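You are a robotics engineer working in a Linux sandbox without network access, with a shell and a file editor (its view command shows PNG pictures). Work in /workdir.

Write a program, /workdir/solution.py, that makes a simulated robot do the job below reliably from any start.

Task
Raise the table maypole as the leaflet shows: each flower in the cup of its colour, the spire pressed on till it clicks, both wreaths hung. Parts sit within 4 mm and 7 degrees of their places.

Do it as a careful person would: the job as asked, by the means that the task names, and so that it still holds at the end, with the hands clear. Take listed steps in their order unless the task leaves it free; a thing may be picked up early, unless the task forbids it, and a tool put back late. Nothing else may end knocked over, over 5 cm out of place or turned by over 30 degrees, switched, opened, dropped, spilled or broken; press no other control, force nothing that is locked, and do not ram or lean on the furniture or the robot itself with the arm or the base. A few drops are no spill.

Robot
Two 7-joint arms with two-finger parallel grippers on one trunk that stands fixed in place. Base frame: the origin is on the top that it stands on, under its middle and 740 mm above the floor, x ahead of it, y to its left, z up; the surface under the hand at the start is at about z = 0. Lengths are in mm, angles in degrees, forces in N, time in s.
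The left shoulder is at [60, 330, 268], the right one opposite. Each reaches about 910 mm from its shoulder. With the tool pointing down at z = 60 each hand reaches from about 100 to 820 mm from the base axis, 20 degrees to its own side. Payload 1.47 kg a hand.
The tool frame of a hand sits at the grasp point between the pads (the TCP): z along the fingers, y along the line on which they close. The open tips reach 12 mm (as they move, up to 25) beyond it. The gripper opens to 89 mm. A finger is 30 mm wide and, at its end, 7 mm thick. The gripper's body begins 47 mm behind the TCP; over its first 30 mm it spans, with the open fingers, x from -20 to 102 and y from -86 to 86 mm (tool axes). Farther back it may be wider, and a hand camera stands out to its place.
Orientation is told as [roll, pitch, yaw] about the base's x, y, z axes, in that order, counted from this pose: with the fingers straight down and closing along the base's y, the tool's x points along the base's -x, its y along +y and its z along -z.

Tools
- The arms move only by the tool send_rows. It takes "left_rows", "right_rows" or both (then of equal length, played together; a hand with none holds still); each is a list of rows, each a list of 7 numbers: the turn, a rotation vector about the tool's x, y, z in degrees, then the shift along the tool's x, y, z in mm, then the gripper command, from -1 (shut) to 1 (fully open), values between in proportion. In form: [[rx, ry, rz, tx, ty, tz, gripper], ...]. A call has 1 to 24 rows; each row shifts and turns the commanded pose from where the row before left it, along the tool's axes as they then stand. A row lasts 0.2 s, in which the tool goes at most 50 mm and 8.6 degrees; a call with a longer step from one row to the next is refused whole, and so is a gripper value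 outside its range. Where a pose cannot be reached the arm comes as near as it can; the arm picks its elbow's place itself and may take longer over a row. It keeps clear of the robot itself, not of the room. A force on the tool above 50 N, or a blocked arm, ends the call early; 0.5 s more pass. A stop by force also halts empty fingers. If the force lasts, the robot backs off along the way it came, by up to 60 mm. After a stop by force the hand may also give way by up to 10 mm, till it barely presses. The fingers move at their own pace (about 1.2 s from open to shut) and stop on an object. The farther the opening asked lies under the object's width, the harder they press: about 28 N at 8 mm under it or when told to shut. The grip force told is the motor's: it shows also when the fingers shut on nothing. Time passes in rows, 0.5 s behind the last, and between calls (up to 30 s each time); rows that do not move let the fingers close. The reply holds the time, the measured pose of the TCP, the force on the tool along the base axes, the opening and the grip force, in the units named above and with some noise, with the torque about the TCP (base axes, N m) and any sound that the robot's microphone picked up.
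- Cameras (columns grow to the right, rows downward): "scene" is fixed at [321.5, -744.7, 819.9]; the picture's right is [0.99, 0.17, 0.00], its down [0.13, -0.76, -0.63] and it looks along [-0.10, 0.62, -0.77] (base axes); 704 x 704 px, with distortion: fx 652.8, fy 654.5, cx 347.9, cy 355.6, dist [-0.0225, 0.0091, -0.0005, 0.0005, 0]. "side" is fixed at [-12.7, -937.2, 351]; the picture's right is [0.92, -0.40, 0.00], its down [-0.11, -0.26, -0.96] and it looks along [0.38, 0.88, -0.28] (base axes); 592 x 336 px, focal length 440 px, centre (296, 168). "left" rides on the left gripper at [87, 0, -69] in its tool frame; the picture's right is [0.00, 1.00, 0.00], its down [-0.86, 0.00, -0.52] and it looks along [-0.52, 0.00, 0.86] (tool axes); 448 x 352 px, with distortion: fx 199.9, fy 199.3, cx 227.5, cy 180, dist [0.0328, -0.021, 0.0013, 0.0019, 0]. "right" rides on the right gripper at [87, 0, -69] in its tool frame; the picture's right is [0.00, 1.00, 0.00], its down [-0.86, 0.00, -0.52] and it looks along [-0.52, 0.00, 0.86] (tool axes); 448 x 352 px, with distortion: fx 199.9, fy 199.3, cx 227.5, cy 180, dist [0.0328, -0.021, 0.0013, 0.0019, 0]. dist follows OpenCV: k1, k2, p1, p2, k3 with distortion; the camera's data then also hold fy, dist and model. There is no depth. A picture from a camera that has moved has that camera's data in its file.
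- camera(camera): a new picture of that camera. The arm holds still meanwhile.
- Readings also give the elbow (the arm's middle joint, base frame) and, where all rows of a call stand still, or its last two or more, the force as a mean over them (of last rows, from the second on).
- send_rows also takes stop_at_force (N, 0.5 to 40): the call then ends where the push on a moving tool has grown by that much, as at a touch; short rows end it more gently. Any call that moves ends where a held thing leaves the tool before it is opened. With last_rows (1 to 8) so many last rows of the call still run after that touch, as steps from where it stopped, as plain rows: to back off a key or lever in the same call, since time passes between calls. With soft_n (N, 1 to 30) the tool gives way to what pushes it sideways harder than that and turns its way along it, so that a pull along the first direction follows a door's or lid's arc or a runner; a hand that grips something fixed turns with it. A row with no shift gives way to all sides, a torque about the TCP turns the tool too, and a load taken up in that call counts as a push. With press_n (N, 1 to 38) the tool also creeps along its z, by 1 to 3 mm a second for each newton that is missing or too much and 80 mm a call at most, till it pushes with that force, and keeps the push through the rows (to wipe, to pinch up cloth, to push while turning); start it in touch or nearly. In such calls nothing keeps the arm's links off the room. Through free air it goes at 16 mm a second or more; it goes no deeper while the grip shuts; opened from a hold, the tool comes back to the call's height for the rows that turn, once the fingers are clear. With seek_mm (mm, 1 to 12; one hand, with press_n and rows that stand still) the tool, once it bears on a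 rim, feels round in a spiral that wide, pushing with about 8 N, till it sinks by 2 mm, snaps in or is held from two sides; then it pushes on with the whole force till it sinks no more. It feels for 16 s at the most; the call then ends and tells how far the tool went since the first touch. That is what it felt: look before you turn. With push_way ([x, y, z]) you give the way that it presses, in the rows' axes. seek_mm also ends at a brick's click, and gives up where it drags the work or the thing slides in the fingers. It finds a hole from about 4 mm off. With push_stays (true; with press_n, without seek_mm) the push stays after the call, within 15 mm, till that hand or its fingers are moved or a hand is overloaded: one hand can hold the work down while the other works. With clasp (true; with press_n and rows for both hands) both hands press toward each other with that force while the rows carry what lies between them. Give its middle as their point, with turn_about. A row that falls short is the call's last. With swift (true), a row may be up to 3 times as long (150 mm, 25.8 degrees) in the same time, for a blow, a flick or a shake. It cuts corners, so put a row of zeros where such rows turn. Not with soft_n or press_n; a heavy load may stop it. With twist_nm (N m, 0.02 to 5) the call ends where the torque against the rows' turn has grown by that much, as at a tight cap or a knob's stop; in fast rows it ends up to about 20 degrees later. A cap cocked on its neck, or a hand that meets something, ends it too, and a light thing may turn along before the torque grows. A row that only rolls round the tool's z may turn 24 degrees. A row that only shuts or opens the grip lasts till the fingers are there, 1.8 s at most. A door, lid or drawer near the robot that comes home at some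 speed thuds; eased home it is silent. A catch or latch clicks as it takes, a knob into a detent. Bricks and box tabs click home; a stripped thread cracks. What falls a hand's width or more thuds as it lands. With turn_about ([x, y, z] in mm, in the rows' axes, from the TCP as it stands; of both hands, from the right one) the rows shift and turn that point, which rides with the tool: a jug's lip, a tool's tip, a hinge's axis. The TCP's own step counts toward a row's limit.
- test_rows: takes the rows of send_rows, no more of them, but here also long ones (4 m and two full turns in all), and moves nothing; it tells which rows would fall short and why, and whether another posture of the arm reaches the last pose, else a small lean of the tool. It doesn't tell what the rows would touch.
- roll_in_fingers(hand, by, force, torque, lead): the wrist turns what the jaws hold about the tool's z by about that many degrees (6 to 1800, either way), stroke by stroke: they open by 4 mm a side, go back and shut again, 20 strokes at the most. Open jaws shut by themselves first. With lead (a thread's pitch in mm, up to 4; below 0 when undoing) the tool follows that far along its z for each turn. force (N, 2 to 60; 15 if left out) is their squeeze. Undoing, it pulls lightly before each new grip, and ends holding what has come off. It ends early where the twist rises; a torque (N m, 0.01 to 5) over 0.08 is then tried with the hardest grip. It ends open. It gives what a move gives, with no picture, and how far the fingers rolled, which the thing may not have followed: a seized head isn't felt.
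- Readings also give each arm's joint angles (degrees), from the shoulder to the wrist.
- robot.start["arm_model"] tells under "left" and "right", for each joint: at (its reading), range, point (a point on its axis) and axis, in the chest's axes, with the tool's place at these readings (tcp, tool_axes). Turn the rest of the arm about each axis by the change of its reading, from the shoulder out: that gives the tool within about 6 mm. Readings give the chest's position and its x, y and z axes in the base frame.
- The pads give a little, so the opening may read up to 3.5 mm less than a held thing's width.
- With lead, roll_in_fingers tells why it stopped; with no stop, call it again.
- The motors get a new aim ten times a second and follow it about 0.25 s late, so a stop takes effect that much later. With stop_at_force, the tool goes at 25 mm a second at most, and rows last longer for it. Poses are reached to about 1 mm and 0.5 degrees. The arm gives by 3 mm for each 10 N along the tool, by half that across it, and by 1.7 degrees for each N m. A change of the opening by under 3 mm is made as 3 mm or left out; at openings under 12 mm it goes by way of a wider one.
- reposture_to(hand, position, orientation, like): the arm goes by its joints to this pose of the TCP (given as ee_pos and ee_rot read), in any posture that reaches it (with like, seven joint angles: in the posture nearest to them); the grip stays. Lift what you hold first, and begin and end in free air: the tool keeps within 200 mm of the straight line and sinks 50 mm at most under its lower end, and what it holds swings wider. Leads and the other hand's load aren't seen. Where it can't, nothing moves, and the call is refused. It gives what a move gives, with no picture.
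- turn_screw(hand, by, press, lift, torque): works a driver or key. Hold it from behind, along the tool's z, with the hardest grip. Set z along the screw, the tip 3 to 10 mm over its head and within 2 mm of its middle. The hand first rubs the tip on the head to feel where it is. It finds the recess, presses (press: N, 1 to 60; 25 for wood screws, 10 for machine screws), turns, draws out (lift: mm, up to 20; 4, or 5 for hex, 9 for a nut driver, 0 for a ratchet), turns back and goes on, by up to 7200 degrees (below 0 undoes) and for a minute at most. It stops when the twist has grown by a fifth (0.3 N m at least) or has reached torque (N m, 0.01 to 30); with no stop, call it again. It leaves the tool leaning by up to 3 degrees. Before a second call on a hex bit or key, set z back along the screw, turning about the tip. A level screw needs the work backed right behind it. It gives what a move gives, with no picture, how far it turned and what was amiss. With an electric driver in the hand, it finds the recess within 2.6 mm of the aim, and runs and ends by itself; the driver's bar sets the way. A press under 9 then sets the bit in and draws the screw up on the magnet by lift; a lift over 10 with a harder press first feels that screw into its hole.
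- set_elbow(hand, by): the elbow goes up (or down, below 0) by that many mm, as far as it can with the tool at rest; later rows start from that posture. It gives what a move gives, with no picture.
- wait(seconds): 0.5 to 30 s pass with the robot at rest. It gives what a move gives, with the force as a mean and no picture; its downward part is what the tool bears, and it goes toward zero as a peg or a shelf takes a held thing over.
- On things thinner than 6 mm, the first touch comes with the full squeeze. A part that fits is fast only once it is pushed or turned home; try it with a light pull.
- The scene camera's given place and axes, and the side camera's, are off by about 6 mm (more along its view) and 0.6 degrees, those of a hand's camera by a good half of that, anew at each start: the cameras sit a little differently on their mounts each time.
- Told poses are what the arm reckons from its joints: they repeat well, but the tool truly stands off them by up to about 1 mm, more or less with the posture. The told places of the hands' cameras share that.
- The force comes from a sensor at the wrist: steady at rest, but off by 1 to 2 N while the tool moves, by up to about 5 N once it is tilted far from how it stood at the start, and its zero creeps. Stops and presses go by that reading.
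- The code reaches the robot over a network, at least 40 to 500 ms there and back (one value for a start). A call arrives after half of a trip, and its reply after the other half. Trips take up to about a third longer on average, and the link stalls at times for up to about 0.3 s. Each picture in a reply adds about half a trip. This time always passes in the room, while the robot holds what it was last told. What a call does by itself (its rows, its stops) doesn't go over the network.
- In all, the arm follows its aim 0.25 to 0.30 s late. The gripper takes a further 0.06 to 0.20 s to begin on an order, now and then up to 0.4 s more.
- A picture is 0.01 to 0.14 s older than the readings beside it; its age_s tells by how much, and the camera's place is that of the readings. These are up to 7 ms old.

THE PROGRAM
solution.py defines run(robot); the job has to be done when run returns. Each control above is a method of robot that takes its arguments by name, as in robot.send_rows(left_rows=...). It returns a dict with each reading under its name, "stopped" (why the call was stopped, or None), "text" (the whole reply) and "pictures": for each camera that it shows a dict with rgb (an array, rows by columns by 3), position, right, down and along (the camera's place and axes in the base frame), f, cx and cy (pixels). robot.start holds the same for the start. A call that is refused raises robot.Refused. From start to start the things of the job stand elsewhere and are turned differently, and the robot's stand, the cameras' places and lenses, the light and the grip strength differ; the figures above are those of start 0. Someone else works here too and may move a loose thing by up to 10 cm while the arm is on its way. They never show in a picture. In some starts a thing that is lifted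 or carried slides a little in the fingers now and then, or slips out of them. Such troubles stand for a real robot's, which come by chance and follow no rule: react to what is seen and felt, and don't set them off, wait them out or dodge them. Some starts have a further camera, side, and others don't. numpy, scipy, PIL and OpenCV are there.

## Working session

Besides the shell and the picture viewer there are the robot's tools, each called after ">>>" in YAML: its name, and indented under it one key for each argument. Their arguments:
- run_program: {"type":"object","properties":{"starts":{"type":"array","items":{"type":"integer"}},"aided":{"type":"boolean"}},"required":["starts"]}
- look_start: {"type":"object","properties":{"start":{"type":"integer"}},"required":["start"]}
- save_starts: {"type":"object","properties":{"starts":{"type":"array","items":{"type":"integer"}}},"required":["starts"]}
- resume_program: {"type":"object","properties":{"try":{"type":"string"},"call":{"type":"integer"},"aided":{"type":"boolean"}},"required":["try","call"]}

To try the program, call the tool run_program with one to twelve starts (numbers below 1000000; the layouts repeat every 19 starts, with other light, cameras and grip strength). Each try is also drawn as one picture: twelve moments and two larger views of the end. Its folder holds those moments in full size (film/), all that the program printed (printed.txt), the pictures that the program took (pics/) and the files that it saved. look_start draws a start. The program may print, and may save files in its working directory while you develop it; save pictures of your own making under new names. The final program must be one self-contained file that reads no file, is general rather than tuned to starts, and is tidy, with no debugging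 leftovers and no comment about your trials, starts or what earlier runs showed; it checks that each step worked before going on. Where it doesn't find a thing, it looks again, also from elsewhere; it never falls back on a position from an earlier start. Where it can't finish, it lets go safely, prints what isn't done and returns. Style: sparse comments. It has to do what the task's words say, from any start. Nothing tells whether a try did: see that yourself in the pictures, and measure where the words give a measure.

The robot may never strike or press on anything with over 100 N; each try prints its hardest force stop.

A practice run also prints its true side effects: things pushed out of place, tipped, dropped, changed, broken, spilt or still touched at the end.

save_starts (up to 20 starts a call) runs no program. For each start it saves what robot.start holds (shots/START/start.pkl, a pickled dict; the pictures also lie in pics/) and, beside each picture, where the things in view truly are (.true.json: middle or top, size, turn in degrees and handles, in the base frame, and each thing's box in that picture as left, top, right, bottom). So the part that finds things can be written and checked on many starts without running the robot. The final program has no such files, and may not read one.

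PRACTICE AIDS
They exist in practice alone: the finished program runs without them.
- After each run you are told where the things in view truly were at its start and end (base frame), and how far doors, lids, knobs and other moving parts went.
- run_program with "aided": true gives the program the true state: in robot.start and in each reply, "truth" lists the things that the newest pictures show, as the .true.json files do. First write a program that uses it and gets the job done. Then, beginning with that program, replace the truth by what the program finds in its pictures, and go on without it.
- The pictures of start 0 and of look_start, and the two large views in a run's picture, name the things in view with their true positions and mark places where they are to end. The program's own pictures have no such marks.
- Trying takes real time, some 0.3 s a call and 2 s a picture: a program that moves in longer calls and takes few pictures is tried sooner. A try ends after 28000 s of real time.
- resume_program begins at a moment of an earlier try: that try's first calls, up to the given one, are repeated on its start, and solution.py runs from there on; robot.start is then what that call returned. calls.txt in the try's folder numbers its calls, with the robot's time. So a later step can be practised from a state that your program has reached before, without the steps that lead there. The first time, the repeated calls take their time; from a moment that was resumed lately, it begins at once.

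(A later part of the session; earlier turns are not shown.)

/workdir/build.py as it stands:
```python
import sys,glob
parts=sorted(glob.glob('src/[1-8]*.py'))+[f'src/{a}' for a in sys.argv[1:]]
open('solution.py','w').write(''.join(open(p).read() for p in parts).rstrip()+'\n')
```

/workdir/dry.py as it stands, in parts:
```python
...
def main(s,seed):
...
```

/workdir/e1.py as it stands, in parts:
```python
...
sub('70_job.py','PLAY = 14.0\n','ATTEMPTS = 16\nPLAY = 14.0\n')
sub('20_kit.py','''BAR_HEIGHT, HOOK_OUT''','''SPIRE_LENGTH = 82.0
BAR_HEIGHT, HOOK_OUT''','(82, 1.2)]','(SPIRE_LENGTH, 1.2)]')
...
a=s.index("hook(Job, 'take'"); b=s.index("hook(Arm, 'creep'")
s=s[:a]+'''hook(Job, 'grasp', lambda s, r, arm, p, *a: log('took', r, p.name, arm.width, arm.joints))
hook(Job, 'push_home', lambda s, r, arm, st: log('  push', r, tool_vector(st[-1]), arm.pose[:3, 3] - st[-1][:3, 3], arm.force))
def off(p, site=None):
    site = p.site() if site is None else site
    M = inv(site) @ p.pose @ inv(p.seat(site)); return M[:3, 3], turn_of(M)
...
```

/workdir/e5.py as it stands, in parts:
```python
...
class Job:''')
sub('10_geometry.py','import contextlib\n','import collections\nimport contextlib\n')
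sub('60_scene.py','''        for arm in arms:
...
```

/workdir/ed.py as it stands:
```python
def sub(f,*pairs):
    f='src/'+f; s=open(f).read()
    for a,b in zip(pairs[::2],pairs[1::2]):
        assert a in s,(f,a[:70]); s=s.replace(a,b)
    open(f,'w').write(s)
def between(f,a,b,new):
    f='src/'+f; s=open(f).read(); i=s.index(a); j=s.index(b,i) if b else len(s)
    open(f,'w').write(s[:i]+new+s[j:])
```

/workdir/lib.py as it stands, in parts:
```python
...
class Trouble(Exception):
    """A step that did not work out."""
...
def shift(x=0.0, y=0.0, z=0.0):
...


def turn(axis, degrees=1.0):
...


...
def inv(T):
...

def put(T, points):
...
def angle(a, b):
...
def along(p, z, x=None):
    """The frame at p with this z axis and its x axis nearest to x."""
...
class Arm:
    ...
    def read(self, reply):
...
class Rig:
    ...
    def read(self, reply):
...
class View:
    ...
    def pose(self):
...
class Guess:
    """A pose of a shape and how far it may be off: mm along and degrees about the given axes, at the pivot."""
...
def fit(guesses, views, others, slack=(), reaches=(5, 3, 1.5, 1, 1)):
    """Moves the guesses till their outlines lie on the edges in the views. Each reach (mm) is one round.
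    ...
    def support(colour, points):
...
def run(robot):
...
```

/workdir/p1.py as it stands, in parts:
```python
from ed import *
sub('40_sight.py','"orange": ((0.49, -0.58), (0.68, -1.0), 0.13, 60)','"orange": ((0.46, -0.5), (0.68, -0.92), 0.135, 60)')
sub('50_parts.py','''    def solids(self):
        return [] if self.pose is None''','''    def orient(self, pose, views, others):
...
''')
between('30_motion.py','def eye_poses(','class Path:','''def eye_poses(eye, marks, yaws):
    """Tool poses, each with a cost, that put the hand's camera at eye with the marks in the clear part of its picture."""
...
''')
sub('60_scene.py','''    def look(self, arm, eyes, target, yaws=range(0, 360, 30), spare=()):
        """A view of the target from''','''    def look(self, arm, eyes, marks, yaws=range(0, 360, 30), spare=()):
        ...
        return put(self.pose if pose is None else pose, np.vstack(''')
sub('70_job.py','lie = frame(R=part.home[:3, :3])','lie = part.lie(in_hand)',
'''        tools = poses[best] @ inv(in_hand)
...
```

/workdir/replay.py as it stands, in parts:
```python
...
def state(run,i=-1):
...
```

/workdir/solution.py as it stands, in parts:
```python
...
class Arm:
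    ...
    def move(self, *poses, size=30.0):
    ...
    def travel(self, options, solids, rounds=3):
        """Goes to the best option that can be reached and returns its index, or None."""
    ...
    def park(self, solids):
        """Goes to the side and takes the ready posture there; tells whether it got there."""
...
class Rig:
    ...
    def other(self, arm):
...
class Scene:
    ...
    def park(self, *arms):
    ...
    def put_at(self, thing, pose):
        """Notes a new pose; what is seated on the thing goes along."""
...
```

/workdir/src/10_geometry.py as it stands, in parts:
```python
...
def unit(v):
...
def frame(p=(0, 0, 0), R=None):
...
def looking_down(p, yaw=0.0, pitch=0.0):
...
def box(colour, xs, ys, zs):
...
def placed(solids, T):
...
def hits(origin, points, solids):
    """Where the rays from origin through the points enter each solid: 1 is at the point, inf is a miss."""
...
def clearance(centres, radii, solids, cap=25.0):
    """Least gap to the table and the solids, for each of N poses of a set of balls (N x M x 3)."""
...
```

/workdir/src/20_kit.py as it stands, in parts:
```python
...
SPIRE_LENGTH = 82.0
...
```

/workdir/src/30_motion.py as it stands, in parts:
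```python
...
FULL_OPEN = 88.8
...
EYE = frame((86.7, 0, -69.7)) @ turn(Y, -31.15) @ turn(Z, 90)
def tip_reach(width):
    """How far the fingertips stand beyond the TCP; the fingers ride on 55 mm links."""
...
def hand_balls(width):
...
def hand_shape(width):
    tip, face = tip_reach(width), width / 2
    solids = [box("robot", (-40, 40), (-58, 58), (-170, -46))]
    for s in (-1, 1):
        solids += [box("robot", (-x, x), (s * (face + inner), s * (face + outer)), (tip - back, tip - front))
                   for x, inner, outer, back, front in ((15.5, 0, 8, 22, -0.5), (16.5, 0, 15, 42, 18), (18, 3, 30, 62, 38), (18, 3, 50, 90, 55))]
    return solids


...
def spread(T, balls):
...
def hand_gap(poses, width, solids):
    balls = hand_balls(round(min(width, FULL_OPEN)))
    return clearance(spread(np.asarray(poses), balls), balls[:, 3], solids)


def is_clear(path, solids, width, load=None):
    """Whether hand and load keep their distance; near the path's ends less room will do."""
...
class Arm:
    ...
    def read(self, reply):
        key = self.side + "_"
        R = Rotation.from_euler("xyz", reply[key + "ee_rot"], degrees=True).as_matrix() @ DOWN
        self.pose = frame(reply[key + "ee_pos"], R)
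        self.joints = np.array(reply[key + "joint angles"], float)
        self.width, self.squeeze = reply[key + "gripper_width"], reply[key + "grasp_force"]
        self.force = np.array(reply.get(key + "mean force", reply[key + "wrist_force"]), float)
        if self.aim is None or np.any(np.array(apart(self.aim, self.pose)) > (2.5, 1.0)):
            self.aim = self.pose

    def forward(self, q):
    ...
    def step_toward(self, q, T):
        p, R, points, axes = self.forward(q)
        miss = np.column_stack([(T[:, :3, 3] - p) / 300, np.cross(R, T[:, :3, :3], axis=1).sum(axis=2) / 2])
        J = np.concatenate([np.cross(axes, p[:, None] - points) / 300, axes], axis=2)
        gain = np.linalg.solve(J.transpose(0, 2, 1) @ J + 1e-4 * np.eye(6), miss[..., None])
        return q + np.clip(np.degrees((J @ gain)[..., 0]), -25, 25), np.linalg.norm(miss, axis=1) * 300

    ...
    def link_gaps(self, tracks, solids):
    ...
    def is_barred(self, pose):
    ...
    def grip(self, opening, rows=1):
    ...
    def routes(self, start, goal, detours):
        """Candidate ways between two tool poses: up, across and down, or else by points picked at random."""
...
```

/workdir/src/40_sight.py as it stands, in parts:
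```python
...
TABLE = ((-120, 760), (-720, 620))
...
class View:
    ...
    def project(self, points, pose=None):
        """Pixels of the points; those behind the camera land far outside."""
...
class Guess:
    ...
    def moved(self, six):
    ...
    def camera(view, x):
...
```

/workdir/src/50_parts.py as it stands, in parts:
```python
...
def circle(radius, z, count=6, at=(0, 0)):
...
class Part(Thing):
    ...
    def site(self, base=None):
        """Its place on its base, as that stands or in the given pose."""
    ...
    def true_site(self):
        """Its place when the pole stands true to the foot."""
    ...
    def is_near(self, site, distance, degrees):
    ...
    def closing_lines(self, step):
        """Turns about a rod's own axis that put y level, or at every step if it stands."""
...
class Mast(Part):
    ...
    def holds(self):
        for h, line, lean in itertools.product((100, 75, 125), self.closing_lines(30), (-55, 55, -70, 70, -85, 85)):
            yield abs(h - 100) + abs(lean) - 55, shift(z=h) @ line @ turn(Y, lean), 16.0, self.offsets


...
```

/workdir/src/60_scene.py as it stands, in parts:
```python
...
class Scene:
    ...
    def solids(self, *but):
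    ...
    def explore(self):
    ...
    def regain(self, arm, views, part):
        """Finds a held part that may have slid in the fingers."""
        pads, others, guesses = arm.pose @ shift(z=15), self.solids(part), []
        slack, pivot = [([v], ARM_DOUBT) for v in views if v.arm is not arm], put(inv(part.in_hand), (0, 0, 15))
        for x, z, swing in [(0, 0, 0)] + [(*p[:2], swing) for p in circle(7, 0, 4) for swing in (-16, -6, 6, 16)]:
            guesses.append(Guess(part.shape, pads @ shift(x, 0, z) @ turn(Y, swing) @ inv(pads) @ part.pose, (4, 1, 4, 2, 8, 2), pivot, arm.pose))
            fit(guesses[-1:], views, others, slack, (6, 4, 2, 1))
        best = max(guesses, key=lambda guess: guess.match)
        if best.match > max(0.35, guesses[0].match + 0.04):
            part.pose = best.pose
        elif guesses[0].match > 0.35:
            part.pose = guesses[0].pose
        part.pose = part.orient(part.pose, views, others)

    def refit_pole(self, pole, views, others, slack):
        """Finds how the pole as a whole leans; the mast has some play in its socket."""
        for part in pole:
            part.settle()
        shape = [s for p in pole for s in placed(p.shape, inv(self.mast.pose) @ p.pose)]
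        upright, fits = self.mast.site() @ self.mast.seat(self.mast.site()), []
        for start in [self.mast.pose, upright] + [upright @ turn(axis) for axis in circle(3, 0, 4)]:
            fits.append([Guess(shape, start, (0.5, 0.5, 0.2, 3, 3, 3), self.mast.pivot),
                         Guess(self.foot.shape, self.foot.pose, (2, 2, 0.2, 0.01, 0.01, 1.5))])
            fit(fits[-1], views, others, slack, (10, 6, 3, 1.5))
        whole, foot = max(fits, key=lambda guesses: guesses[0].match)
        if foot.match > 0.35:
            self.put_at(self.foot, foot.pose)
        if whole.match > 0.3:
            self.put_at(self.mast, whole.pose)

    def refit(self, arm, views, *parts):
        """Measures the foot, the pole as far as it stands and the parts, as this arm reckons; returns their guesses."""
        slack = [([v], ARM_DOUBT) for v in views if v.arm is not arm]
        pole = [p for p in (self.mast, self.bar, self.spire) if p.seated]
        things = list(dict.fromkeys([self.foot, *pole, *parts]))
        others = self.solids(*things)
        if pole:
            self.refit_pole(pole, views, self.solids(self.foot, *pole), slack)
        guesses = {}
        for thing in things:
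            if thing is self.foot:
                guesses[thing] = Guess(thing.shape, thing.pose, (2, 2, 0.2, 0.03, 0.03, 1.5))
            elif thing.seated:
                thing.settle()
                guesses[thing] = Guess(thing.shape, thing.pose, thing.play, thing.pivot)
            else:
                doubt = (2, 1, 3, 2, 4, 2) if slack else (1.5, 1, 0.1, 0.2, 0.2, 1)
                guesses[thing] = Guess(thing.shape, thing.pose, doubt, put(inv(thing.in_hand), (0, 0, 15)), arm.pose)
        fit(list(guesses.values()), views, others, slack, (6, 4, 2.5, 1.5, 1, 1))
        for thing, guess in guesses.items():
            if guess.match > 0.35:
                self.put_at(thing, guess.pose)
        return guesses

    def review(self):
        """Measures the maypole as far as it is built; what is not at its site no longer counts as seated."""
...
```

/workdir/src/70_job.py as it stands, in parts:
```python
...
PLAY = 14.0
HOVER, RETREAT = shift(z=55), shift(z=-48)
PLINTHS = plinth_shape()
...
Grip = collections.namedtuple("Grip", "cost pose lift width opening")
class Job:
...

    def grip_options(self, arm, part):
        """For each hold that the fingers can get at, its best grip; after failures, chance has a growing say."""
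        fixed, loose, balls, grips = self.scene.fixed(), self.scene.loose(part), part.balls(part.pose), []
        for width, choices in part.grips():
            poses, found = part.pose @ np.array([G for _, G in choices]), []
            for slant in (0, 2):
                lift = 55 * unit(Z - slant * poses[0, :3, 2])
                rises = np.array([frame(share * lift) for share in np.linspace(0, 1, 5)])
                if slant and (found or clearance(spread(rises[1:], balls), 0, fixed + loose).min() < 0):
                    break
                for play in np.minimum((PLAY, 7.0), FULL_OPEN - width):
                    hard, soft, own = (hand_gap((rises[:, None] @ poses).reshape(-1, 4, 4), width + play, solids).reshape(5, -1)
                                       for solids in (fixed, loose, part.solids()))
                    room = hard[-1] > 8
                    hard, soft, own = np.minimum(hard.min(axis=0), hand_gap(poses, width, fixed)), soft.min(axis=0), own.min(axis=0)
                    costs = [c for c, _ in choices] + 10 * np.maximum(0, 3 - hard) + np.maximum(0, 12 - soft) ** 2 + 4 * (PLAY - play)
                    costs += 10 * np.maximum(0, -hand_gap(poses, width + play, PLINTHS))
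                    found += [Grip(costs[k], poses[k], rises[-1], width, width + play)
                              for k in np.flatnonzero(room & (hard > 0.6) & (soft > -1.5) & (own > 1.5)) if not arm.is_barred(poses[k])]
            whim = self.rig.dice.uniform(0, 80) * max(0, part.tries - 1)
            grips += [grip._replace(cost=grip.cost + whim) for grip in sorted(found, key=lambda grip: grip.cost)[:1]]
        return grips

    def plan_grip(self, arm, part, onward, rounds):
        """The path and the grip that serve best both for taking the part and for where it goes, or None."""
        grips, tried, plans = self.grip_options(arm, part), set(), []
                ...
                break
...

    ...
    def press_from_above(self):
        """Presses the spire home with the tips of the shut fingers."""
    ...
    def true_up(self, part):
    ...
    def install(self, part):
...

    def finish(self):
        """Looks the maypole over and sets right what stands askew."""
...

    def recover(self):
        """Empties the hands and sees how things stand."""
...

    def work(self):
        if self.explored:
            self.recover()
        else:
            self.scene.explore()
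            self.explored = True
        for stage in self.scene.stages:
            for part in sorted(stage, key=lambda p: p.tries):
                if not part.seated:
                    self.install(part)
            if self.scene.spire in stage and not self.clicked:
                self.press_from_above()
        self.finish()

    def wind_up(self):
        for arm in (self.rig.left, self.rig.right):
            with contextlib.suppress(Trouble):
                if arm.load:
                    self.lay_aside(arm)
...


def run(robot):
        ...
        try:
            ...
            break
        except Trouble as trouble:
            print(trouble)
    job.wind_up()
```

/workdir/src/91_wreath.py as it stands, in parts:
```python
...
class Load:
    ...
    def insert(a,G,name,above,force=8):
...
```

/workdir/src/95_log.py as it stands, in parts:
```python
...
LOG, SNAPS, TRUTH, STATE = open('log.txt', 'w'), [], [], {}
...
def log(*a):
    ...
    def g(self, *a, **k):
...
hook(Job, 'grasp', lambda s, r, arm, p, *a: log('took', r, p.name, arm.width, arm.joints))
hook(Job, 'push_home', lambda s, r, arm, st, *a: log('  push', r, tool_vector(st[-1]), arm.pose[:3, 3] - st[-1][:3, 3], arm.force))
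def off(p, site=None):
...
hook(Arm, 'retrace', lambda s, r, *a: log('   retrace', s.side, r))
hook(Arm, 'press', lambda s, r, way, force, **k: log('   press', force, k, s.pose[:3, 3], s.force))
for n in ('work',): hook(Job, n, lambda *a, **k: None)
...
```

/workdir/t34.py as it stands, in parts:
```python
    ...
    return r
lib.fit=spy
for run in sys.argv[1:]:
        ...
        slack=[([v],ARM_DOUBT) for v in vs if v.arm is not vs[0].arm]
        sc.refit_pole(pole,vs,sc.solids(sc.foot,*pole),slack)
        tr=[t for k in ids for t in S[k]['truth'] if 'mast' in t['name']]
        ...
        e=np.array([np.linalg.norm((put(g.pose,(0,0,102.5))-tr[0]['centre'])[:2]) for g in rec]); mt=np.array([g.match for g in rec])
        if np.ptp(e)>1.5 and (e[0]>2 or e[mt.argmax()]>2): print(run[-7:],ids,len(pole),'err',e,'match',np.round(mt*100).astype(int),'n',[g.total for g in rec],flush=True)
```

```bash
cd /workdir; export OMP_NUM_THREADS=1; cat > /tmp/e.py <<'EOF'
import sys; sys.path.insert(0,'/workdir')
from ed import *
sub('60_scene.py','self.refit_pole(pole, views, self.solids(self.foot, *pole), slack)','self.refit_pole(pole, views, others + [s for p in parts if p not in pole for s in p.solids()], slack)',
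'''        whole, foot = max(fits, key=lambda guesses: guesses[0].match)
''','''        support = np.array([whole.match * whole.total for whole, _ in fits])
        whole, foot = fits[support.argmax() if support.max() > 1.1 * support[0] + 10 else 0]
''')
EOF
python /tmp/e.py; python - <<'EOF'
s=open('/workdir/t34.py').read()
s=s.replace("sc.refit_pole(pole,vs,sc.solids(sc.foot,*pole),slack)","sc.refit_pole(pole,vs,sc.solids(sc.foot,*pole)+[s for p in sc.parts if p.in_hand is not None for s in p.solids()],slack)")
s=s.replace("        if np.ptp(e)>1.5 and (e[0]>2 or e[mt.argmax()]>2): print(run[-7:],ids,len(pole),'err',e,'match',np.round(mt*100).astype(int),'n',[g.total for g in rec],flush=True)",
"        su=np.array([g.match*g.total for g in rec]); c=su.argmax() if su.max()>1.1*su[0]+10 else 0; N[0]+=1\n        if c or e[c]>2: print(run[-7:],ids,len(pole),'pick',c,'err',e,'support',su.astype(int),'match %.2f'%mt[c],flush=True)")
s=s.replace("lib.fit=spy","lib.fit=spy; N=[0]")+"print(N)\n"
open('/workdir/t34.py','w').write(s)
EOF
timeout 570 python t34.py 023_start49 020_start3 020_start17 023_start43 022_start26 2>&1 | cut -c1-200
```

```text
start49 [144, 143] 1 pick 0 err [3.3 3.6 1.8 4.9 5.3 2.4] support [58 55 56 54 57 56] match 0.63
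start49 [152, 151] 1 pick 0 err [ 8.   8.1  8.3 10.   8.   9. ] support [21 21  8 18 20 23] match 0.26
_start3 [92, 91] 1 pick 0 err [4.2 4.3 2.1 5.2 6.3 3.1] support [60 61 56 55 57 58] match 0.58
start17 [131, 130] 3 pick 0 err [2.1 2.  1.9 2.8 1.9 1.5] support [115 115 107 113 111 113] match 0.52
start17 [132, 133] 3 pick 0 err [2.  2.  2.1 1.4 1.9 2.3] support [257 257 259 263 266 258] match 0.61
start17 [153, 154, 155, 156] 3 pick 0 err [2.6 2.6 2.6 2.7 2.5 2.4] support [833 838 834 840 824 828] match 0.49
start26 [93, 92] 1 pick 0 err [4.3 4.6 7.2 3.  2.4 6.5] support [41 46 42 44 44 40] match 0.44
[110]
```

```bash
cd /workdir; export OMP_NUM_THREADS=1; python - <<'EOF'
s=open('/workdir/t34.py').read()
s=s.replace("        pole=[p","        for p in sc.parts:\n            if p.in_hand is not None: p.pose=vs[0].arm.pose@p.in_hand\n        pole=[p")
open('/workdir/t34.py','w').write(s)
EOF
timeout 450 python t34.py 023_start49 020_start3 022_start26 2>&1 | cut -c1-200;  python t30.py 020_start3 020_start17 2>&1 | grep -E " (136|153) " | cut -c1-220
```

```text
[62]
020_start3 136 6.0s mas 0.56 [ 0.1  1.  -0.1] cro 0.83 [-0.   0.5 -1. ] spi 0.66 [0.1 1.4 0.1] wre 0.75 [-0.4  0.7  0.2] wre 0.79 [0.2 1.1 0.2]
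020_start3 153 6.0s mas 0.44 [ 0.3  0.7 -0. ] cro 0.86 [ 0.2  0.1 -0.9] spi 0.70 [ 0.3  0.8 -0.2] wre 0.78 [-0.2  0.4  0.6] wre 0.75 [0.2 0.3 0.6]
020_start17 153 6.3s mas 0.62 [-1.  -0.3  0. ] cro 0.84 [-0.6 -0.2 -0.3] spi 0.64 [ 0.2 -0.4  1.2] wre 0.73 [-0.8  0.2  0.7] wre 0.74 [-0.1 -0.1  0.3]
```

```bash
cd /workdir; export OMP_NUM_THREADS=1; cat > /tmp/e.py <<'EOF'
import sys; sys.path.insert(0,'/workdir')
from ed import *
sub('60_scene.py','''            fit(fits[-1], views, others, slack, (10, 6, 3, 1.5))
''','''            fit(fits[-1], views, others, slack, (10, 6, 3, 1.5))
            if fits[0][0].match > 0.6:
                break
''')
between('60_scene.py','        for x, z, swing in [(0, 0, 0)]','        best = max(guesses','''        for swings in ((-16, -6, 6, 16), (-28, 28, -40, 40, -52, 52)):
            for x, z, swing in [(0, 0, 0)] + [(*p[:2], swing) for p in circle(7, 0, 4) for swing in swings]:
                slid = pads @ shift(x, 0, z) @ turn(Y, swing) @ inv(pads) @ part.pose
                guesses.append(Guess(part.shape, slid, (4, 1, 4, 2, 8, 2), pivot, arm.pose))
                fit(guesses[-1:], views, others, slack, (6, 4, 2, 1))
            if max(guess.match for guess in guesses) > 0.45:
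                break
''')
sub('50_parts.py','''        for h, line, lean in itertools.product((100, 75, 125), self.closing_lines(30), (-55, 55, -70, 70, -85, 85)):
            yield abs(h - 100) + abs(lean) - 55, shift(z=h) @ line @ turn(Y, lean), 16.0, self.offsets
''','''        for h, line, lean, side in itertools.product(range(40, 161, 20), self.closing_lines(30), (55, 70, 85, 110, 128), (1, -1)):
            yield abs(h - 100) + lean - 55, shift(z=h) @ line @ turn(Y, side * lean), 16.0, self.offsets
''')
between('70_job.py','    def finish(self):','    def recover(self)','''    def look_over(self):
        """Looks over what is built and sets right what stands askew."""
        scene = self.scene
        built = [part for part in scene.parts if part.seated]
        for last in (False, False, False, True):
            scene.review()
            if not all(part.seated for part in built):
                raise Trouble("a part has come off")
            askew = [p for p in scene.flowers if not p.is_near(p.site(), 3.5, 4)]
            if scene.bar.seated:
                askew += [p for p in scene.wreaths if not p.is_near(p.site(), 3.5, 5.5)]
                if not all(p.is_near(p.true_site(), 3, 5.5) for p in [scene.bar] + scene.wreaths):
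                    askew.append(scene.bar)
            if last or not askew:
                return
            for part in askew:
                self.true_up(part)

''')
between('70_job.py','    def work(self):','    def wind_up(self)','''    def work(self):
        scene = self.scene
        if self.explored:
            self.recover()
        else:
            scene.explore()
            self.explored = True
        for stage in scene.stages:
            missing = sorted((part for part in stage if not part.seated), key=lambda part: part.tries)
            for part in missing:
                self.install(part)
            if scene.spire in stage and not self.clicked:
                self.press_from_above()
            if stage is scene.flowers and not scene.mast.seated and not scene.mast.tries:
                self.look_over()
        self.look_over()

''')
EOF
python /tmp/e.py; cat dry2.py | cut -c1-240; python - <<'EOF'
from replay import *
j,view,S=state('023_start49',94); sc=j.scene; arm=j.rig.right
vs=[view(k) for k in (94,92,93)]; p=sc.mast; p.pose=arm.pose@p.in_hand
sc.regain(arm,vs,p); g=sc.refit(arm,vs,p); print(put(p.pose,(0,0,102.5)),angle(p.pose[:3,2],Z),g[p].match,[(t['centre'],t['tilt']) for t in S[94]['truth'] if 'mast' in t['name']])
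EOF
```

```text
"""Only one displaced part per case: python dry2.py KIND first last"""
import dry
from dry import *
kind=sys.argv[1]; base_layout=dry.layout; base_work=Job.work
def layout(s,seed,sc):
    base_layout(s,0,sc); dice=np.random.default_rng(seed)
    p={'f':sc.flowers[dice.integers(7)],'i':sc.flowers[dice.integers(7)],'s':sc.spire,'m':sc.mast,'c':sc.bar,'w':sc.wreaths[0]}[kind[0]]
    for o in sc.parts[:sc.parts.index(p)]: o.pose=o.site()@o.seats[0]; o.seated=True
    c0=p.middle() if len(kind)==1 else (p.middle()*(u:=dice.uniform(0,1))+sc.foot.middle()*(1-u))
    for _ in range(500):
        R={'i':turn(Y,180),'f':turn(Y,76)@turn(Z,30),'s':turn(Y,87.7),'m':turn(Y,90)@turn(Z,dice.uniform(0,360)),'c':turn(X,dice.choice([0,90,270])),'w':np.eye(4)}[kind[0]]
        P=turn(Z,dice.uniform(0,360))@R; pts=np.concatenate([x.edges[:,0] for x in placed(p.shape,P)]); mid=pts.mean(0)
        a=dice.uniform(0,6.3); c=c0[:2]+dice.uniform(20,100)*np.array([np.cos(a),np.sin(a)])
        on=any(np.all(np.abs(put(inv(b.pose),(*c,0))[:2]-(0,o))<(145,160)) for b,o in ((sc.flower_board,0),(sc.pole_board,45)))
        P=shift(c[0]-mid[0],c[1]-mid[1],9*on-pts[:,2].min()+0.01)@P
        q=np.concatenate([x.edges[:,0] for x in placed(p.shape,P)])
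        if clearance(q[None]+(0,0,0.5),0,sc.solids(p))[0]>0.3: break
    p.pose=P; dry.P=p; print(p.name,np.round(p.middle()),'on' if on else 'off',round(heading(P[:3,2])),end=' ')
dry.layout=layout
Job.work=lambda j:(j.recover(),j.install(dry.P))
Job.true_up=lambda j,p:j.straighten(None); Job.straighten=lambda *a:None; Job.press_from_above=lambda j:j.press_spire(None,()); Job.press_spire=lambda *a:None
if __name__=='__main__':
    for seed in eval(sys.argv[2]): main(seed%19,seed)
[310.1  -69.98 165.67] 43.59433170581642 0.7302631578947368 [([310.0, -70.0, 166.0], 44)]
```

```bash
cd /workdir; export OMP_NUM_THREADS=1; cat > /tmp/e.py <<'EOF'
import sys; sys.path.insert(0,'/workdir')
from ed import *
sub('70_job.py','''    def look_over(self):
        """Looks over what is built and sets right what stands askew."""
        scene = self.scene
        built = [part for part in scene.parts if part.seated]
''','''    def look_over(self, built):
        """Checks that these parts are in place, and sets right what stands askew."""
        scene = self.scene
''','''            missing = sorted((part for part in stage if not part.seated), key=lambda part: part.tries)
            for part in missing:
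                self.install(part)
''','''            for part in sorted(stage, key=lambda part: part.tries):
                if not part.seated:
                    self.install(part)
''','''            if stage is scene.flowers and not scene.mast.seated and not scene.mast.tries:
                self.look_over()
        self.look_over()
''','''            if stage is scene.flowers and not scene.mast.tries:
                self.look_over(stage)
        self.look_over(scene.parts)
''')
EOF
python /tmp/e.py; python -c "import vis"; cat > dry3.py <<'EOF'
import dry2,dry
from dry import *
def layout(s,seed,sc):
    dry2.base_layout(s,0,sc); p=sc.mast
    for o in sc.flowers: o.pose=o.site()@o.seats[0]; o.seated=True
    p.pose=along((139,-350+102*seed,8),-Y*seed,Z); dry.P=p
dry.layout=layout
for sd in (1,): main(9,sd)
def layout(s,seed,sc):
    dry2.base_layout(s,0,sc); p=sc.mast
    for o in sc.flowers: o.pose=o.site()@o.seats[0]; o.seated=True
    p.pose=along((139,-350-102,8),Y,Z); dry.P=p
dry.layout=layout; main(9,0)
EOF
timeout 280 python dry3.py 2>&1 | cut -c1-300; timeout 280 python dry2.py m "range(1,9)" 2>&1 | cut -c1-250
```

```text
Traceback (most recent call last):
  File "/workdir/dry3.py", line 1, in <module>
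    import dry2,dry
  File "/workdir/dry2.py", line 4, in <module>
    kind=sys.argv[1]; base_layout=dry.layout; base_work=Job.work
         ~~~~~~~~^^^
IndexError: list index out of range
mast [ 137. -461.   17.] on -99 1 1 6s 26 
mast [ 209. -351.   17.] on 20 2 2 6s 26 
mast [ 242. -532.   17.] on 102 3 3 19s 27 r:nogrip(mast)x2
mast [ 190. -363.   17.] on 29 4 4 9s 26 
mast [ 234. -346.   17.] on 73 5 5 5s 25 
mast [ 299. -270.   17.] on 17 6 6 6s 23 
mast [ 247. -303.   17.] on 81 7 7 5s 24 
mast [ 231. -439.   17.] on 65 8 8 5s 25 
```

```bash
cd /workdir; export OMP_NUM_THREADS=1; timeout 400 python dry3.py m 2>&1 | cut -c1-300
```

```text
9 1 6s 24 
9 0 30s 56 r:nogrip(mast)x2 l:nogrip(mast)x2 ASIDE[455.  32.  68.][(90, 90)]
```

```bash
cd /workdir; python build.py; python - <<'EOF'
import ast,re,collections
s=open('solution.py').read(); L=s.split('\n')
print(len(L),'lines; >120:',sum(len(l)>120 for l in L),'>130:',sum(len(l)>130 for l in L),'>140:',sum(len(l)>140 for l in L),'comments',sum(l.strip().startswith('#') for l in L),'docstrings',s.count('"""')//2)
t=ast.parse(s); names=collections.Counter(re.findall(r'[A-Za-z_]\w*',s))
defs=[n.name for n in ast.walk(t) if isinstance(n,(ast.FunctionDef,ast.ClassDef))]
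for n in ast.walk(t):
    if isinstance(n,ast.Name) and isinstance(n.ctx,ast.Store): defs.append(n.id)
    if isinstance(n,ast.Attribute) and isinstance(n.ctx,ast.Store): defs.append(n.attr)
    if isinstance(n,ast.arg): defs.append(n.arg)
print('once:',sorted({d for d in defs if names[d]<2}))
for f in ast.walk(t):
    if isinstance(f,ast.FunctionDef):
        st={n.id for n in ast.walk(f) if isinstance(n,ast.Name) and isinstance(n.ctx,ast.Store)}|{a.arg for a in f.args.args}
        ld={n.id for n in ast.walk(f) if isinstance(n,ast.Name) and isinstance(n.ctx,ast.Load)}
        u=st-ld-{'_','self'}
        if u: print(f.name,u)
EOF
which black autopep8 yapf ruff pyflakes 2>/dev/null; python -c "import black" 2>&1 | tail -1
```

```text
1910 lines; >120: 41 >130: 11 >140: 2 comments 13 docstrings 79
once: ['run', 'squeeze']
bones {'p'}
orient {'views', 'others'}
lie {'in_hand'}
ModuleNotFoundError: No module named 'black'
```

```bash
cd /workdir; awk 'length>120 {print FILENAME":"FNR": "$0}' src/[1-7]0*.py | sed 's/^src\///; s/_[a-z]*\.py//; s/:  */: /'
```

```text
10:92: """A prism's planes, and points along its edges: each with its direction and the normals of its two faces, as long as these are broad."""
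10:94: ring = 1.008 * np.column_stack([np.cos(a), np.sin(a)]) if is_round else np.array([(1, -1), (1, 1), (-1, 1), (-1, -1)])
10:95: low, high = (np.column_stack([ring * half[:2] * k, np.full(len(ring), z)]) for k, z in ((1, -half[2]), (taper, half[2])))
10:176: sizes = np.array([np.linalg.norm(s.half * max(1, s.taper) + s.skin) for s in solids]) / np.linalg.norm(offsets, axis=1)
10:177: near = np.flatnonzero((sizes >= 1) | (np.arccos(np.clip(unit(offsets) @ middle, -1, 1)) < cone + np.arcsin(np.minimum(sizes, 1))))
20:26: petals = [rod(colour, (36.5, 44.9), 4.4, at=(8.6 * np.cos(a), 8.6 * np.sin(a))) for a in np.radians(np.arange(30, 360, 60))]
20:41: solids += [box("gold", xs, (8.5, 11), (HOOK_FLOOR - 3, 13)), box("gold", xs, (-11, 11), (HOOK_FLOOR - 3, HOOK_FLOOR)),
30:36: for x, inner, outer, back, front in ((15.5, 0, 8, 22, -0.5), (16.5, 0, 15, 42, 18), (18, 3, 30, 62, 38), (18, 3, 50, 90, 55))]
30:77: """Tool poses, each with a cost, that put the hand's camera at eye with the marks in the clear part of its picture."""
30:88: choices.append((0.6 * share * np.linalg.norm(swing) + 150 * np.mean(~clear), frame(eye) @ R @ frame(-EYE[:3, 3])))
30:199: (wrist - 22 * axes[:, 5], wrist + 22 * axes[:, 5], 54), (flange - 112 * R[:, :, 2], flange - 10 * R[:, :, 2], 46)]
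30:202: balls = [(a + (b - a) * u, r) for (a, b, r), n in zip(self.bones(q)[1:], (2, 7, 2, 4)) for u in np.linspace(0, 1, n)]
30:331: """Yields (index, path, path with the option's further poses, cost, last joints) for clear ways, the cheapest first.
30:353: if gaps[m].min() > least and is_clear(path, solids, width, load) and self.link_gaps(track, solids).min() > least:
40:5: # A colour is a stretch in the plane of log(red / green) and log(blue / green): its ends, its width, its least brightness.
40:50: bent = [x * scale + near * (2 * p1 * x * y + p2 * (r + 2 * x * x)), y * scale + near * (p1 * (r + 2 * y * y) + 2 * p2 * x * y)]
40:78: """Where the colour shows, in patches of at most that many pixels across; NaN where a known thing explains it."""
40:102: crease = np.all(breadth > 0, axis=1) & (rise.max(axis=1) > 0.7) & (rise.min(axis=1) < 0.3) & (breadth.max(axis=1) > 3)
40:103: keep = np.flatnonzero((crease | (breadth[:, 0] * breadth[:, 1] < 0) & ~sliver.any(axis=1)) & (colours[owner] != "moss"))
40:137: clear = inner * np.maximum(darker, 1 - np.where(colours == "wood", 0.4, 0.8)[:, None] * outer) * here / (here + 14)
40:141: return steps[4:-4][best] + 0.25 * np.clip((after - before) / np.maximum(2 * here - before - after, 1e-6), -1, 1), clear
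40:183: J[:, k, n] = 100 * np.sum((view.project(put(g.moved(y[i]), local), camera(view, y)) - pixels) * normals, axis=1)
40:234: steps = np.vstack([np.zeros(6), dice.normal(0, 1, (100, 6)) * np.repeat([stride, min(12, 150 * stride / size)], 3) * free])
40:272: guess = Guess(thing.looks, pose @ turn(Z, spin), np.minimum(3 * free, 1) * thing.doubt + 0.01, axes=pose)
50:38: return put(self.pose if pose is None else pose, np.vstack([points for _, weight, points in self.probes if weight > 0]))
50:64: probes = [(c, 0.1, circle(7, CUP_TOP, 4, cup_at(c))) for c in COLOURS[1:] + COLOURS[:1]] + [("moss", 0.3, circle(32, 20, 7))]
50:192: for h, line, lean, side in itertools.product(range(40, 161, 20), self.closing_lines(30), (55, 70, 85, 110, 128), (1, -1)):
50:214: free = hits(view.pose[:3, 3], points, placed(self.shape[:1], T) + others + view.blockers).min(axis=1) > 1
60:39: return self.solids() + [box(None, (150, TABLE[0][1]), TABLE[1], (0, 280 if self.leaflet.pose is None else 70))]
60:50: options.sort(key=lambda o: o[0] + 0.15 * np.linalg.norm(o[1][:3, 3] - now[:3]) + 0.3 * abs(wrap(tool_vector(o[1])[5] - now[5])))
60:63: rays = [put(turn(Z, a) @ turn(Y, -rise), X) for a in self.rig.dice.uniform(0, 20) + np.arange(0, 360, 20) for rise in rises]
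70:29: gaps = hand_gap(poses.reshape(-1, 4, 4), width + PLAY, self.scene.solids(part)).reshape(len(routes), -1).min(axis=1)
70:30: return [(8 * max(0, 14 - gap) + max(0, angle(route[0, :3, 2], -Z) - 35), route[0], [*route[1:], route[-1] @ RETREAT])
70:65: hard, soft, own = (hand_gap((rises[:, None] @ poses).reshape(-1, 4, 4), width + play, solids).reshape(5, -1)
70:68: hard, soft, own = np.minimum(hard.min(axis=0), hand_gap(poses, width, fixed)), soft.min(axis=0), own.min(axis=0)
70:69: costs = [c for c, _ in choices] + 10 * np.maximum(0, 3 - hard) + np.maximum(0, 12 - soft) ** 2 + 4 * (PLAY - play)
70:72: for k in np.flatnonzero(room & (hard > 0.6) & (soft > -1.5) & (own > 1.5)) if not arm.is_barred(poses[k])]
70:89: ways = arm.ways(onward(part, in_hand, width), solids, width, part.balls(in_hand), (options[i][1], joints), rounds)
70:114: """Shuts the fingers on the part, and lifts it if it is to go somewhere; tells whether the arm has a way to do so."""
70:179: room = part.solids() + [s for way in (sink, sink - 45 * arm.pose[:3, 2]) for s in placed(arm.solids(), frame(way))]
70:234: tips = [looking_down(put(spire.pose, (0, 0, SPIRE_LENGTH + tip_reach(0))), yaw) for yaw in range(0, 360, 30)]
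```

```bash
cd /workdir; export OMP_NUM_THREADS=1; cp -r src /tmp/src_before_tidy; cat > /tmp/e.py <<'EOF'
import sys; sys.path.insert(0,'/workdir')
from ed import *
sub('10_geometry.py',
'''"""A prism's planes, and points along its edges: each with its direction and the normals of its two faces, as long as these are broad."""''',
'''"""A prism's planes, and points on its edges with the edge's direction and its faces' normals times breadths."""''',
'''    ring = 1.008 * np.column_stack([np.cos(a), np.sin(a)]) if is_round else np.array([(1, -1), (1, 1), (-1, 1), (-1, -1)])
    low, high = (np.column_stack([ring * half[:2] * k, np.full(len(ring), z)]) for k, z in ((1, -half[2]), (taper, half[2])))
''','''    square = np.array([(1, -1), (1, 1), (-1, 1), (-1, -1)])
    ring = 1.008 * np.column_stack([np.cos(a), np.sin(a)]) if is_round else square
    low, high = (np.column_stack([ring * half[:2] * k, np.full(len(ring), z)])
                 for k, z in ((1, -half[2]), (taper, half[2])))
''','''    sizes = np.array([np.linalg.norm(s.half * max(1, s.taper) + s.skin) for s in solids]) / np.linalg.norm(offsets, axis=1)
    near = np.flatnonzero((sizes >= 1) | (np.arccos(np.clip(unit(offsets) @ middle, -1, 1)) < cone + np.arcsin(np.minimum(sizes, 1))))
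''','''    radii = np.array([np.linalg.norm(s.half * max(1, s.taper) + s.skin) for s in solids])
    sizes, bearings = radii / np.linalg.norm(offsets, axis=1), np.arccos(np.clip(unit(offsets) @ middle, -1, 1))
    near = np.flatnonzero((sizes >= 1) | (bearings < cone + np.arcsin(np.minimum(sizes, 1))))
''')
sub('20_kit.py','''8.6 * np.sin(a))) for a in np.radians''','''8.6 * np.sin(a)))
              for a in np.radians''','''13)), box("gold", xs, (-11, 11)''','''13)),
                   box("gold", xs, (-11, 11)''')
sub('30_motion.py','''                   for x, inner, outer, back, front in ((15.5, 0, 8, 22, -0.5), (16.5, 0, 15, 42, 18), (18, 3, 30, 62, 38), (18, 3, 50, 90, 55))]''',
'''                   for x, inner, outer, back, front in finger]''','''    solids = [box("robot", (-40, 40), (-58, 58), (-170, -46))]
''','''    finger = ((15.5, 0, 8, 22, -0.5), (16.5, 0, 15, 42, 18), (18, 3, 30, 62, 38), (18, 3, 50, 90, 55))
    solids = [box("robot", (-40, 40), (-58, 58), (-170, -46))]
''','''"""Tool poses, each with a cost, that put the hand's camera at eye with the marks in the clear part of its picture."""''','''"""Costs and tool poses that put the hand's camera at eye, with the marks in the clear part of its picture."""''',
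'''                choices.append((0.6 * share * np.linalg.norm(swing) + 150 * np.mean(~clear), frame(eye) @ R @ frame(-EYE[:3, 3])))
''','''                cost = 0.6 * share * np.linalg.norm(swing) + 150 * np.mean(~clear)
                choices.append((cost, frame(eye) @ R @ frame(-EYE[:3, 3])))
''','''54), (flange - 112''','''54),
                (flange - 112''','''        p, R, points, axes = self.forward(q)
        shoulder''','''        _, R, points, axes = self.forward(q)
        shoulder''','''(2, 7, 2, 4)) for u in''','''(2, 7, 2, 4))
                 for u in''',
'''"""Yields (index, path, path with the option's further poses, cost, last joints) for clear ways, the cheapest first.''','''"""Yields (index, path, path with the further poses, cost, last joints) for clear ways, the cheapest first.''',
'''                if gaps[m].min() > least and is_clear(path, solids, width, load) and self.link_gaps(track, solids).min() > least:
                    yield i, path, whole, costs[m], track[-1]''','''                if gaps[m].min() > least and is_clear(path, solids, width, load):
                    if self.link_gaps(track, solids).min() > least:
                        yield i, path, whole, costs[m], track[-1]''',
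'''self.width, self.squeeze = reply[key + "gripper_width"], reply[key + "grasp_force"]''','''self.width = reply[key + "gripper_width"]''',
'''        self.force = np.array(reply.get(key + "mean force", reply[key + "wrist_force"]), float)
''','')
sub('40_sight.py','''# A colour is a stretch in the plane of log(red / green) and log(blue / green): its ends, its width, its least brightness.''',
'''# A colour is a stretch in the plane of log(red / green) and log(blue / green): ends, width, least brightness.''',
'''2 * x * x)), y * scale''','''2 * x * x)),
                y * scale''','''"""Where the colour shows, in patches of at most that many pixels across; NaN where a known thing explains it."""''','''"""Where the colour shows, in patches at most that many pixels wide; NaN where a known thing explains it."""''',
'''        crease = np.all(breadth > 0, axis=1) & (rise.max(axis=1) > 0.7) & (rise.min(axis=1) < 0.3) & (breadth.max(axis=1) > 3)
        keep = np.flatnonzero((crease | (breadth[:, 0] * breadth[:, 1] < 0) & ~sliver.any(axis=1)) & (colours[owner] != "moss"))
''','''        top_rim = (rise.max(axis=1) > 0.7) & (rise.min(axis=1) < 0.3)
        crease = top_rim & np.all(breadth > 0, axis=1) & (breadth.max(axis=1) > 3)
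        contour = (breadth[:, 0] * breadth[:, 1] < 0) & ~sliver.any(axis=1)
        keep = np.flatnonzero((crease | contour) & (colours[owner] != "moss"))
''','''        clear = inner * np.maximum(darker, 1 - np.where(colours == "wood", 0.4, 0.8)[:, None] * outer) * here / (here + 14)
''','''        unlike = 1 - np.where(colours == "wood", 0.4, 0.8)[:, None] * outer
        clear = inner * np.maximum(darker, unlike) * here / (here + 14)
''','''        return steps[4:-4][best] + 0.25 * np.clip((after - before) / np.maximum(2 * here - before - after, 1e-6), -1, 1), clear''',
'''        fraction = np.clip((after - before) / np.maximum(2 * here - before - after, 1e-6), -1, 1)
        return steps[4:-4][best] + 0.25 * fraction, clear''',
'''                J[:, k, n] = 100 * np.sum((view.project(put(g.moved(y[i]), local), camera(view, y)) - pixels) * normals, axis=1)
''','''                motion = view.project(put(g.moved(y[i]), local), camera(view, y)) - pixels
                J[:, k, n] = 100 * np.sum(motion * normals, axis=1)
''','''            steps = np.vstack([np.zeros(6), dice.normal(0, 1, (100, 6)) * np.repeat([stride, min(12, 150 * stride / size)], 3) * free])
''','''            scatter = np.repeat([stride, min(12, 150 * stride / size)], 3) * free
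            steps = np.vstack([np.zeros(6), dice.normal(0, 1, (100, 6)) * scatter])
''','''                guess = Guess(thing.looks, pose @ turn(Z, spin), np.minimum(3 * free, 1) * thing.doubt + 0.01, axes=pose)
''','''                doubt = np.minimum(3 * free, 1) * thing.doubt + 0.01
                guess = Guess(thing.looks, pose @ turn(Z, spin), doubt, axes=pose)
''')
sub('50_parts.py','''        return put(self.pose if pose is None else pose, np.vstack([points for _, weight, points in self.probes if weight > 0]))''',
'''        marks = np.vstack([points for _, weight, points in self.probes if weight > 0])
        return put(self.pose if pose is None else pose, marks)''','''COLOURS[:1]] + [("moss", 0.3, circle(32, 20, 7))]''','''COLOURS[:1]]
    probes.append(("moss", 0.3, circle(32, 20, 7)))''',
'''        for h, line, lean, side in itertools.product(range(40, 161, 20), self.closing_lines(30), (55, 70, 85, 110, 128), (1, -1)):
            yield abs(h - 100) + lean - 55, shift(z=h) @ line @ turn(Y, side * lean), 16.0, self.offsets
''','''        for h, line, side in itertools.product(range(40, 161, 20), self.closing_lines(30), (1, -1)):
            for lean in (55, 70, 85, 110, 128):
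                yield abs(h - 100) + lean - 55, shift(z=h) @ line @ turn(Y, side * lean), 16.0, self.offsets
''','''                free = hits(view.pose[:3, 3], points, placed(self.shape[:1], T) + others + view.blockers).min(axis=1) > 1
''','''                screens = placed(self.shape[:1], T) + others + view.blockers
                free = hits(view.pose[:3, 3], points, screens).min(axis=1) > 1
''')
sub('60_scene.py','''            return self.solids() + [box(None, (150, TABLE[0][1]), TABLE[1], (0, 280 if self.leaflet.pose is None else 70))]
''','''            height = 280 if self.leaflet.pose is None else 70
            return self.solids() + [box(None, (150, TABLE[0][1]), TABLE[1], (0, height))]
''',''' - now[:3]) + 0.3 * abs(''',''' - now[:3])
                     + 0.3 * abs(''','''        rays = [put(turn(Z, a) @ turn(Y, -rise), X) for a in self.rig.dice.uniform(0, 20) + np.arange(0, 360, 20) for rise in rises]
''','''        bearings = self.rig.dice.uniform(0, 20) + np.arange(0, 360, 20)
        rays = [put(turn(Z, a) @ turn(Y, -rise), X) for a in bearings for rise in rises]
''')
sub('70_job.py','''        gaps = hand_gap(poses.reshape(-1, 4, 4), width + PLAY, self.scene.solids(part)).reshape(len(routes), -1).min(axis=1)
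        return [(8 * max(0, 14 - gap) + max(0, angle(route[0, :3, 2], -Z) - 35), route[0], [*route[1:], route[-1] @ RETREAT])
                for route, gap in zip(routes, gaps) if gap > 2]
''','''        gaps = hand_gap(poses, width + PLAY, self.scene.solids(part)).min(axis=1)
        costs = 8 * np.maximum(0, 14 - gaps) + np.maximum(0, angle(routes[:, 0, :3, 2], -Z) - 35)
        return [(cost, route[0], [*route[1:], route[-1] @ RETREAT])
                for cost, route, gap in zip(costs, routes, gaps) if gap > 2]
''')
between('70_job.py','    def grip_options(self','    def plan_grip(','''    def grip_options(self, arm, part):
        """For each hold that the fingers can get at, its best grip; after failures, chance has a growing say."""
        fixed, loose, balls, grips = self.scene.fixed(), self.scene.loose(part), part.balls(part.pose), []
        for width, choices in part.grips():
            poses, found = part.pose @ np.array([G for _, G in choices]), []
            for slant in (0, 2):
                lift = 55 * unit(Z - slant * poses[0, :3, 2])
                rises = np.array([frame(share * lift) for share in np.linspace(0, 1, 5)])
                if slant and (found or clearance(spread(rises[1:], balls), 0, fixed + loose).min() < 0):
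                    break
                for play in np.minimum((PLAY, 7.0), FULL_OPEN - width):
                    hard, soft, own = (hand_gap(rises[:, None] @ poses, width + play, solids)
                                       for solids in (fixed, loose, part.solids()))
                    above, soft, own = hard[-1], soft.min(axis=0), own.min(axis=0)
                    hard = np.minimum(hard.min(axis=0), hand_gap(poses, width, fixed))
                    costs = [c for c, _ in choices] + 10 * np.maximum(0, 3 - hard) + np.maximum(0, 12 - soft) ** 2
                    costs += 10 * np.maximum(0, -hand_gap(poses, width + play, PLINTHS)) + 4 * (PLAY - play)
                    free = np.flatnonzero((above > 8) & (hard > 0.6) & (soft > -1.5) & (own > 1.5))
                    found += [Grip(costs[k], poses[k], rises[-1], width, width + play)
                              for k in free if not arm.is_barred(poses[k])]
            whim = self.rig.dice.uniform(0, 80) * max(0, part.tries - 1)
            grips += [grip._replace(cost=grip.cost + whim) for grip in sorted(found, key=lambda grip: grip.cost)[:1]]
        return grips

''')
sub('30_motion.py','''    balls = hand_balls(round(min(width, FULL_OPEN)))
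    return clearance(spread(np.asarray(poses), balls), balls[:, 3], solids)''','''    balls, poses = hand_balls(round(min(width, FULL_OPEN))), np.asarray(poses)
    return clearance(spread(poses.reshape(-1, 4, 4), balls), balls[:, 3], solids).reshape(poses.shape[:-2])''')
sub('70_job.py','''                    ways = arm.ways(onward(part, in_hand, width), solids, width, part.balls(in_hand), (options[i][1], joints), rounds)
''','''                    goals, lifted = onward(part, in_hand, width), (options[i][1], joints)
                    ways = arm.ways(goals, solids, width, part.balls(in_hand), lifted, rounds)
''','''"""Shuts the fingers on the part, and lifts it if it is to go somewhere; tells whether the arm has a way to do so."""''','''"""Grips the part, and lifts it if it is to go somewhere; tells whether the arm has a way to do so."""''',
'''        room = part.solids() + [s for way in (sink, sink - 45 * arm.pose[:3, 2]) for s in placed(arm.solids(), frame(way))]
''','''        room = part.solids() + placed(arm.solids(), frame(sink)) + placed(arm.solids(), frame(sink - 45 * arm.pose[:3, 2]))
'''.replace('''        room = part.solids() + placed(arm.solids(), frame(sink)) + placed(arm.solids(), frame(sink - 45 * arm.pose[:3, 2]))
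''','''        back = sink - 45 * arm.pose[:3, 2]
        room = part.solids() + placed(arm.solids(), frame(sink)) + placed(arm.solids(), frame(back))
'''),'''            tips = [looking_down(put(spire.pose, (0, 0, SPIRE_LENGTH + tip_reach(0))), yaw) for yaw in range(0, 360, 30)]
''','''            top = put(spire.pose, (0, 0, SPIRE_LENGTH + tip_reach(0)))
            tips = [looking_down(top, yaw) for yaw in range(0, 360, 30)]
''')
s=open('/workdir/src/95_log.py').read().replace(', arm.force','').replace(', s.force','')
open('/workdir/src/95_log.py','w').write(s)
EOF
python /tmp/e.py; grep -n "\.force\b" src/[1-7]0*.py src/95_log.py; python build.py;  awk 'length>120 {print FILENAME":"FNR": "$0}' src/[1-7]0*.py | cut -c1-200; python t30.py 020_start3 2>&1 | head -2| cut -c1-200; ./dd.sh "[1,3,16]" "[10,11,0]" 1
```

```text
020_start3 128 3.3s mas 0.56 [ 0.4  1.1 -0.2] cro 0.82 [ 0.1  1.3 -0.7] spi 0.70 [0.7 0.5 0. ] wre 0.75 [0.3 1.6 0.2] wre 0.82 [0.4 0.4 0.4]
020_start3 136 5.9s mas 0.56 [ 0.1  1.  -0.1] cro 0.83 [-0.   0.5 -1. ] spi 0.66 [0.1 1.4 0.1] wre 0.75 [-0.4  0.7  0.2] wre 0.79 [0.2 1.1 0.2]
1 1 50s 310 
3 1 55s 303 
16 1 61s 311 l:nogrip(blue flower)x2
10 1 52s 306 
11 1 50s 307 
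0 1 86s 358 l:nogrip(blue flower)x2 r:nogrip(blue flower)x2 ASIDE[413. 240.  87.][(-118, 76)] l:nogrip(red flower)x2 r:nogrip(red flower)x2 ASIDE[449. 315.  71.][(-176, 76)]
```

```bash
cd /workdir; export OMP_NUM_THREADS=1; cat > /tmp/e.py <<'EOF'
import sys; sys.path.insert(0,'/workdir')
from ed import *
sub('70_job.py','''        except Trouble as trouble:
            print(trouble)''','''        except (Trouble, robot.Refused) as trouble:
            print(trouble)''','''            with contextlib.suppress(Trouble):
                if arm.load:''','''            with contextlib.suppress(Trouble, self.rig.robot.Refused):
                if arm.load:''')
EOF
python /tmp/e.py; cat > src/97_fault.py <<'EOF'


ATTEMPTS = 24
_grasp, DROPPED = Job.grasp, set()
def push_foot(self, arm, d):
    sc = self.scene; c = sc.foot.pose[:3, 3]; sc.park(arm); arm.grip(0)
    way = X * (1 if c[0] < 335 else -1); far = d.uniform(35, 60); side = d.uniform(-15, 15) * Y
    opts = []
    for yaw in range(0, 360, 30):
        for lean in (0, 15, 30):
            T = frame(c - 104 * way + side + (0, 0, 33)) @ turn(np.cross(way, Z), lean) @ looking_down((0, 0, 0), yaw)
            if hand_gap([T, frame(-10 * way) @ T], 0, sc.solids())[0] > 2: opts.append((lean, shift(z=60) @ T, [T, frame((far + 10) * way) @ T]))
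    i = arm.travel(opts, sc.solids(), rounds=4)
    log('FAULT push foot', i, way, far)
    if i is not None:
        arm.move(opts[i][2][0], size=10.0); arm.move(opts[i][2][1], size=4.0); arm.move(frame(-15 * way) @ arm.aim, frame(-25 * way + 90 * Z) @ arm.aim, size=15.0)
        real = sc.foot.pose; sc.put_at(sc.foot, frame(far * way) @ real); sc.park(arm); sc.put_at(sc.foot, real)
def faulty(self, arm, part, onward=None):
    ok = _grasp(self, arm, part, onward)
    if 'dice' not in STATE: STATE['dice'] = np.random.default_rng(int(abs(self.rig.robot.start['left_ee_pos'][0]) * 10))
    d = STATE['dice']
    if not ok or onward != self.seat_options: return ok
    if isinstance(part, Flower) and part.name not in DROPPED and d.random() < 0.45:
        DROPPED.add(part.name)
        for _ in range(8):
            goal = frame(put(turn(Z, d.uniform(0, 360)), (d.uniform(10, 60), 0, d.uniform(0, 60)))) @ arm.aim @ turn(Y, d.uniform(-25, 25))
            if arm.travel([(0, goal, [])], self.scene.solids(), rounds=1) is not None: break
        log('FAULT drop', part.name, arm.pose[:3, 3])
        arm.grip(part.width + 25, rows=3)
        arm.grip(0)
    if 'when' not in STATE: STATE['when'] = d.choice(['purple flower', 'mast', 'crossbar', 'spire', 'wreath'])
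    if part.name == STATE['when']:
        STATE['when'] = None
        push_foot(self, self.rig.other(arm), d)
    return ok
Job.grasp = faulty
EOF
python build.py 95_log.py 97_fault.py; python -c "import ast;ast.parse(open('/workdir/solution.py').read())"
```

```text
(no output)
```

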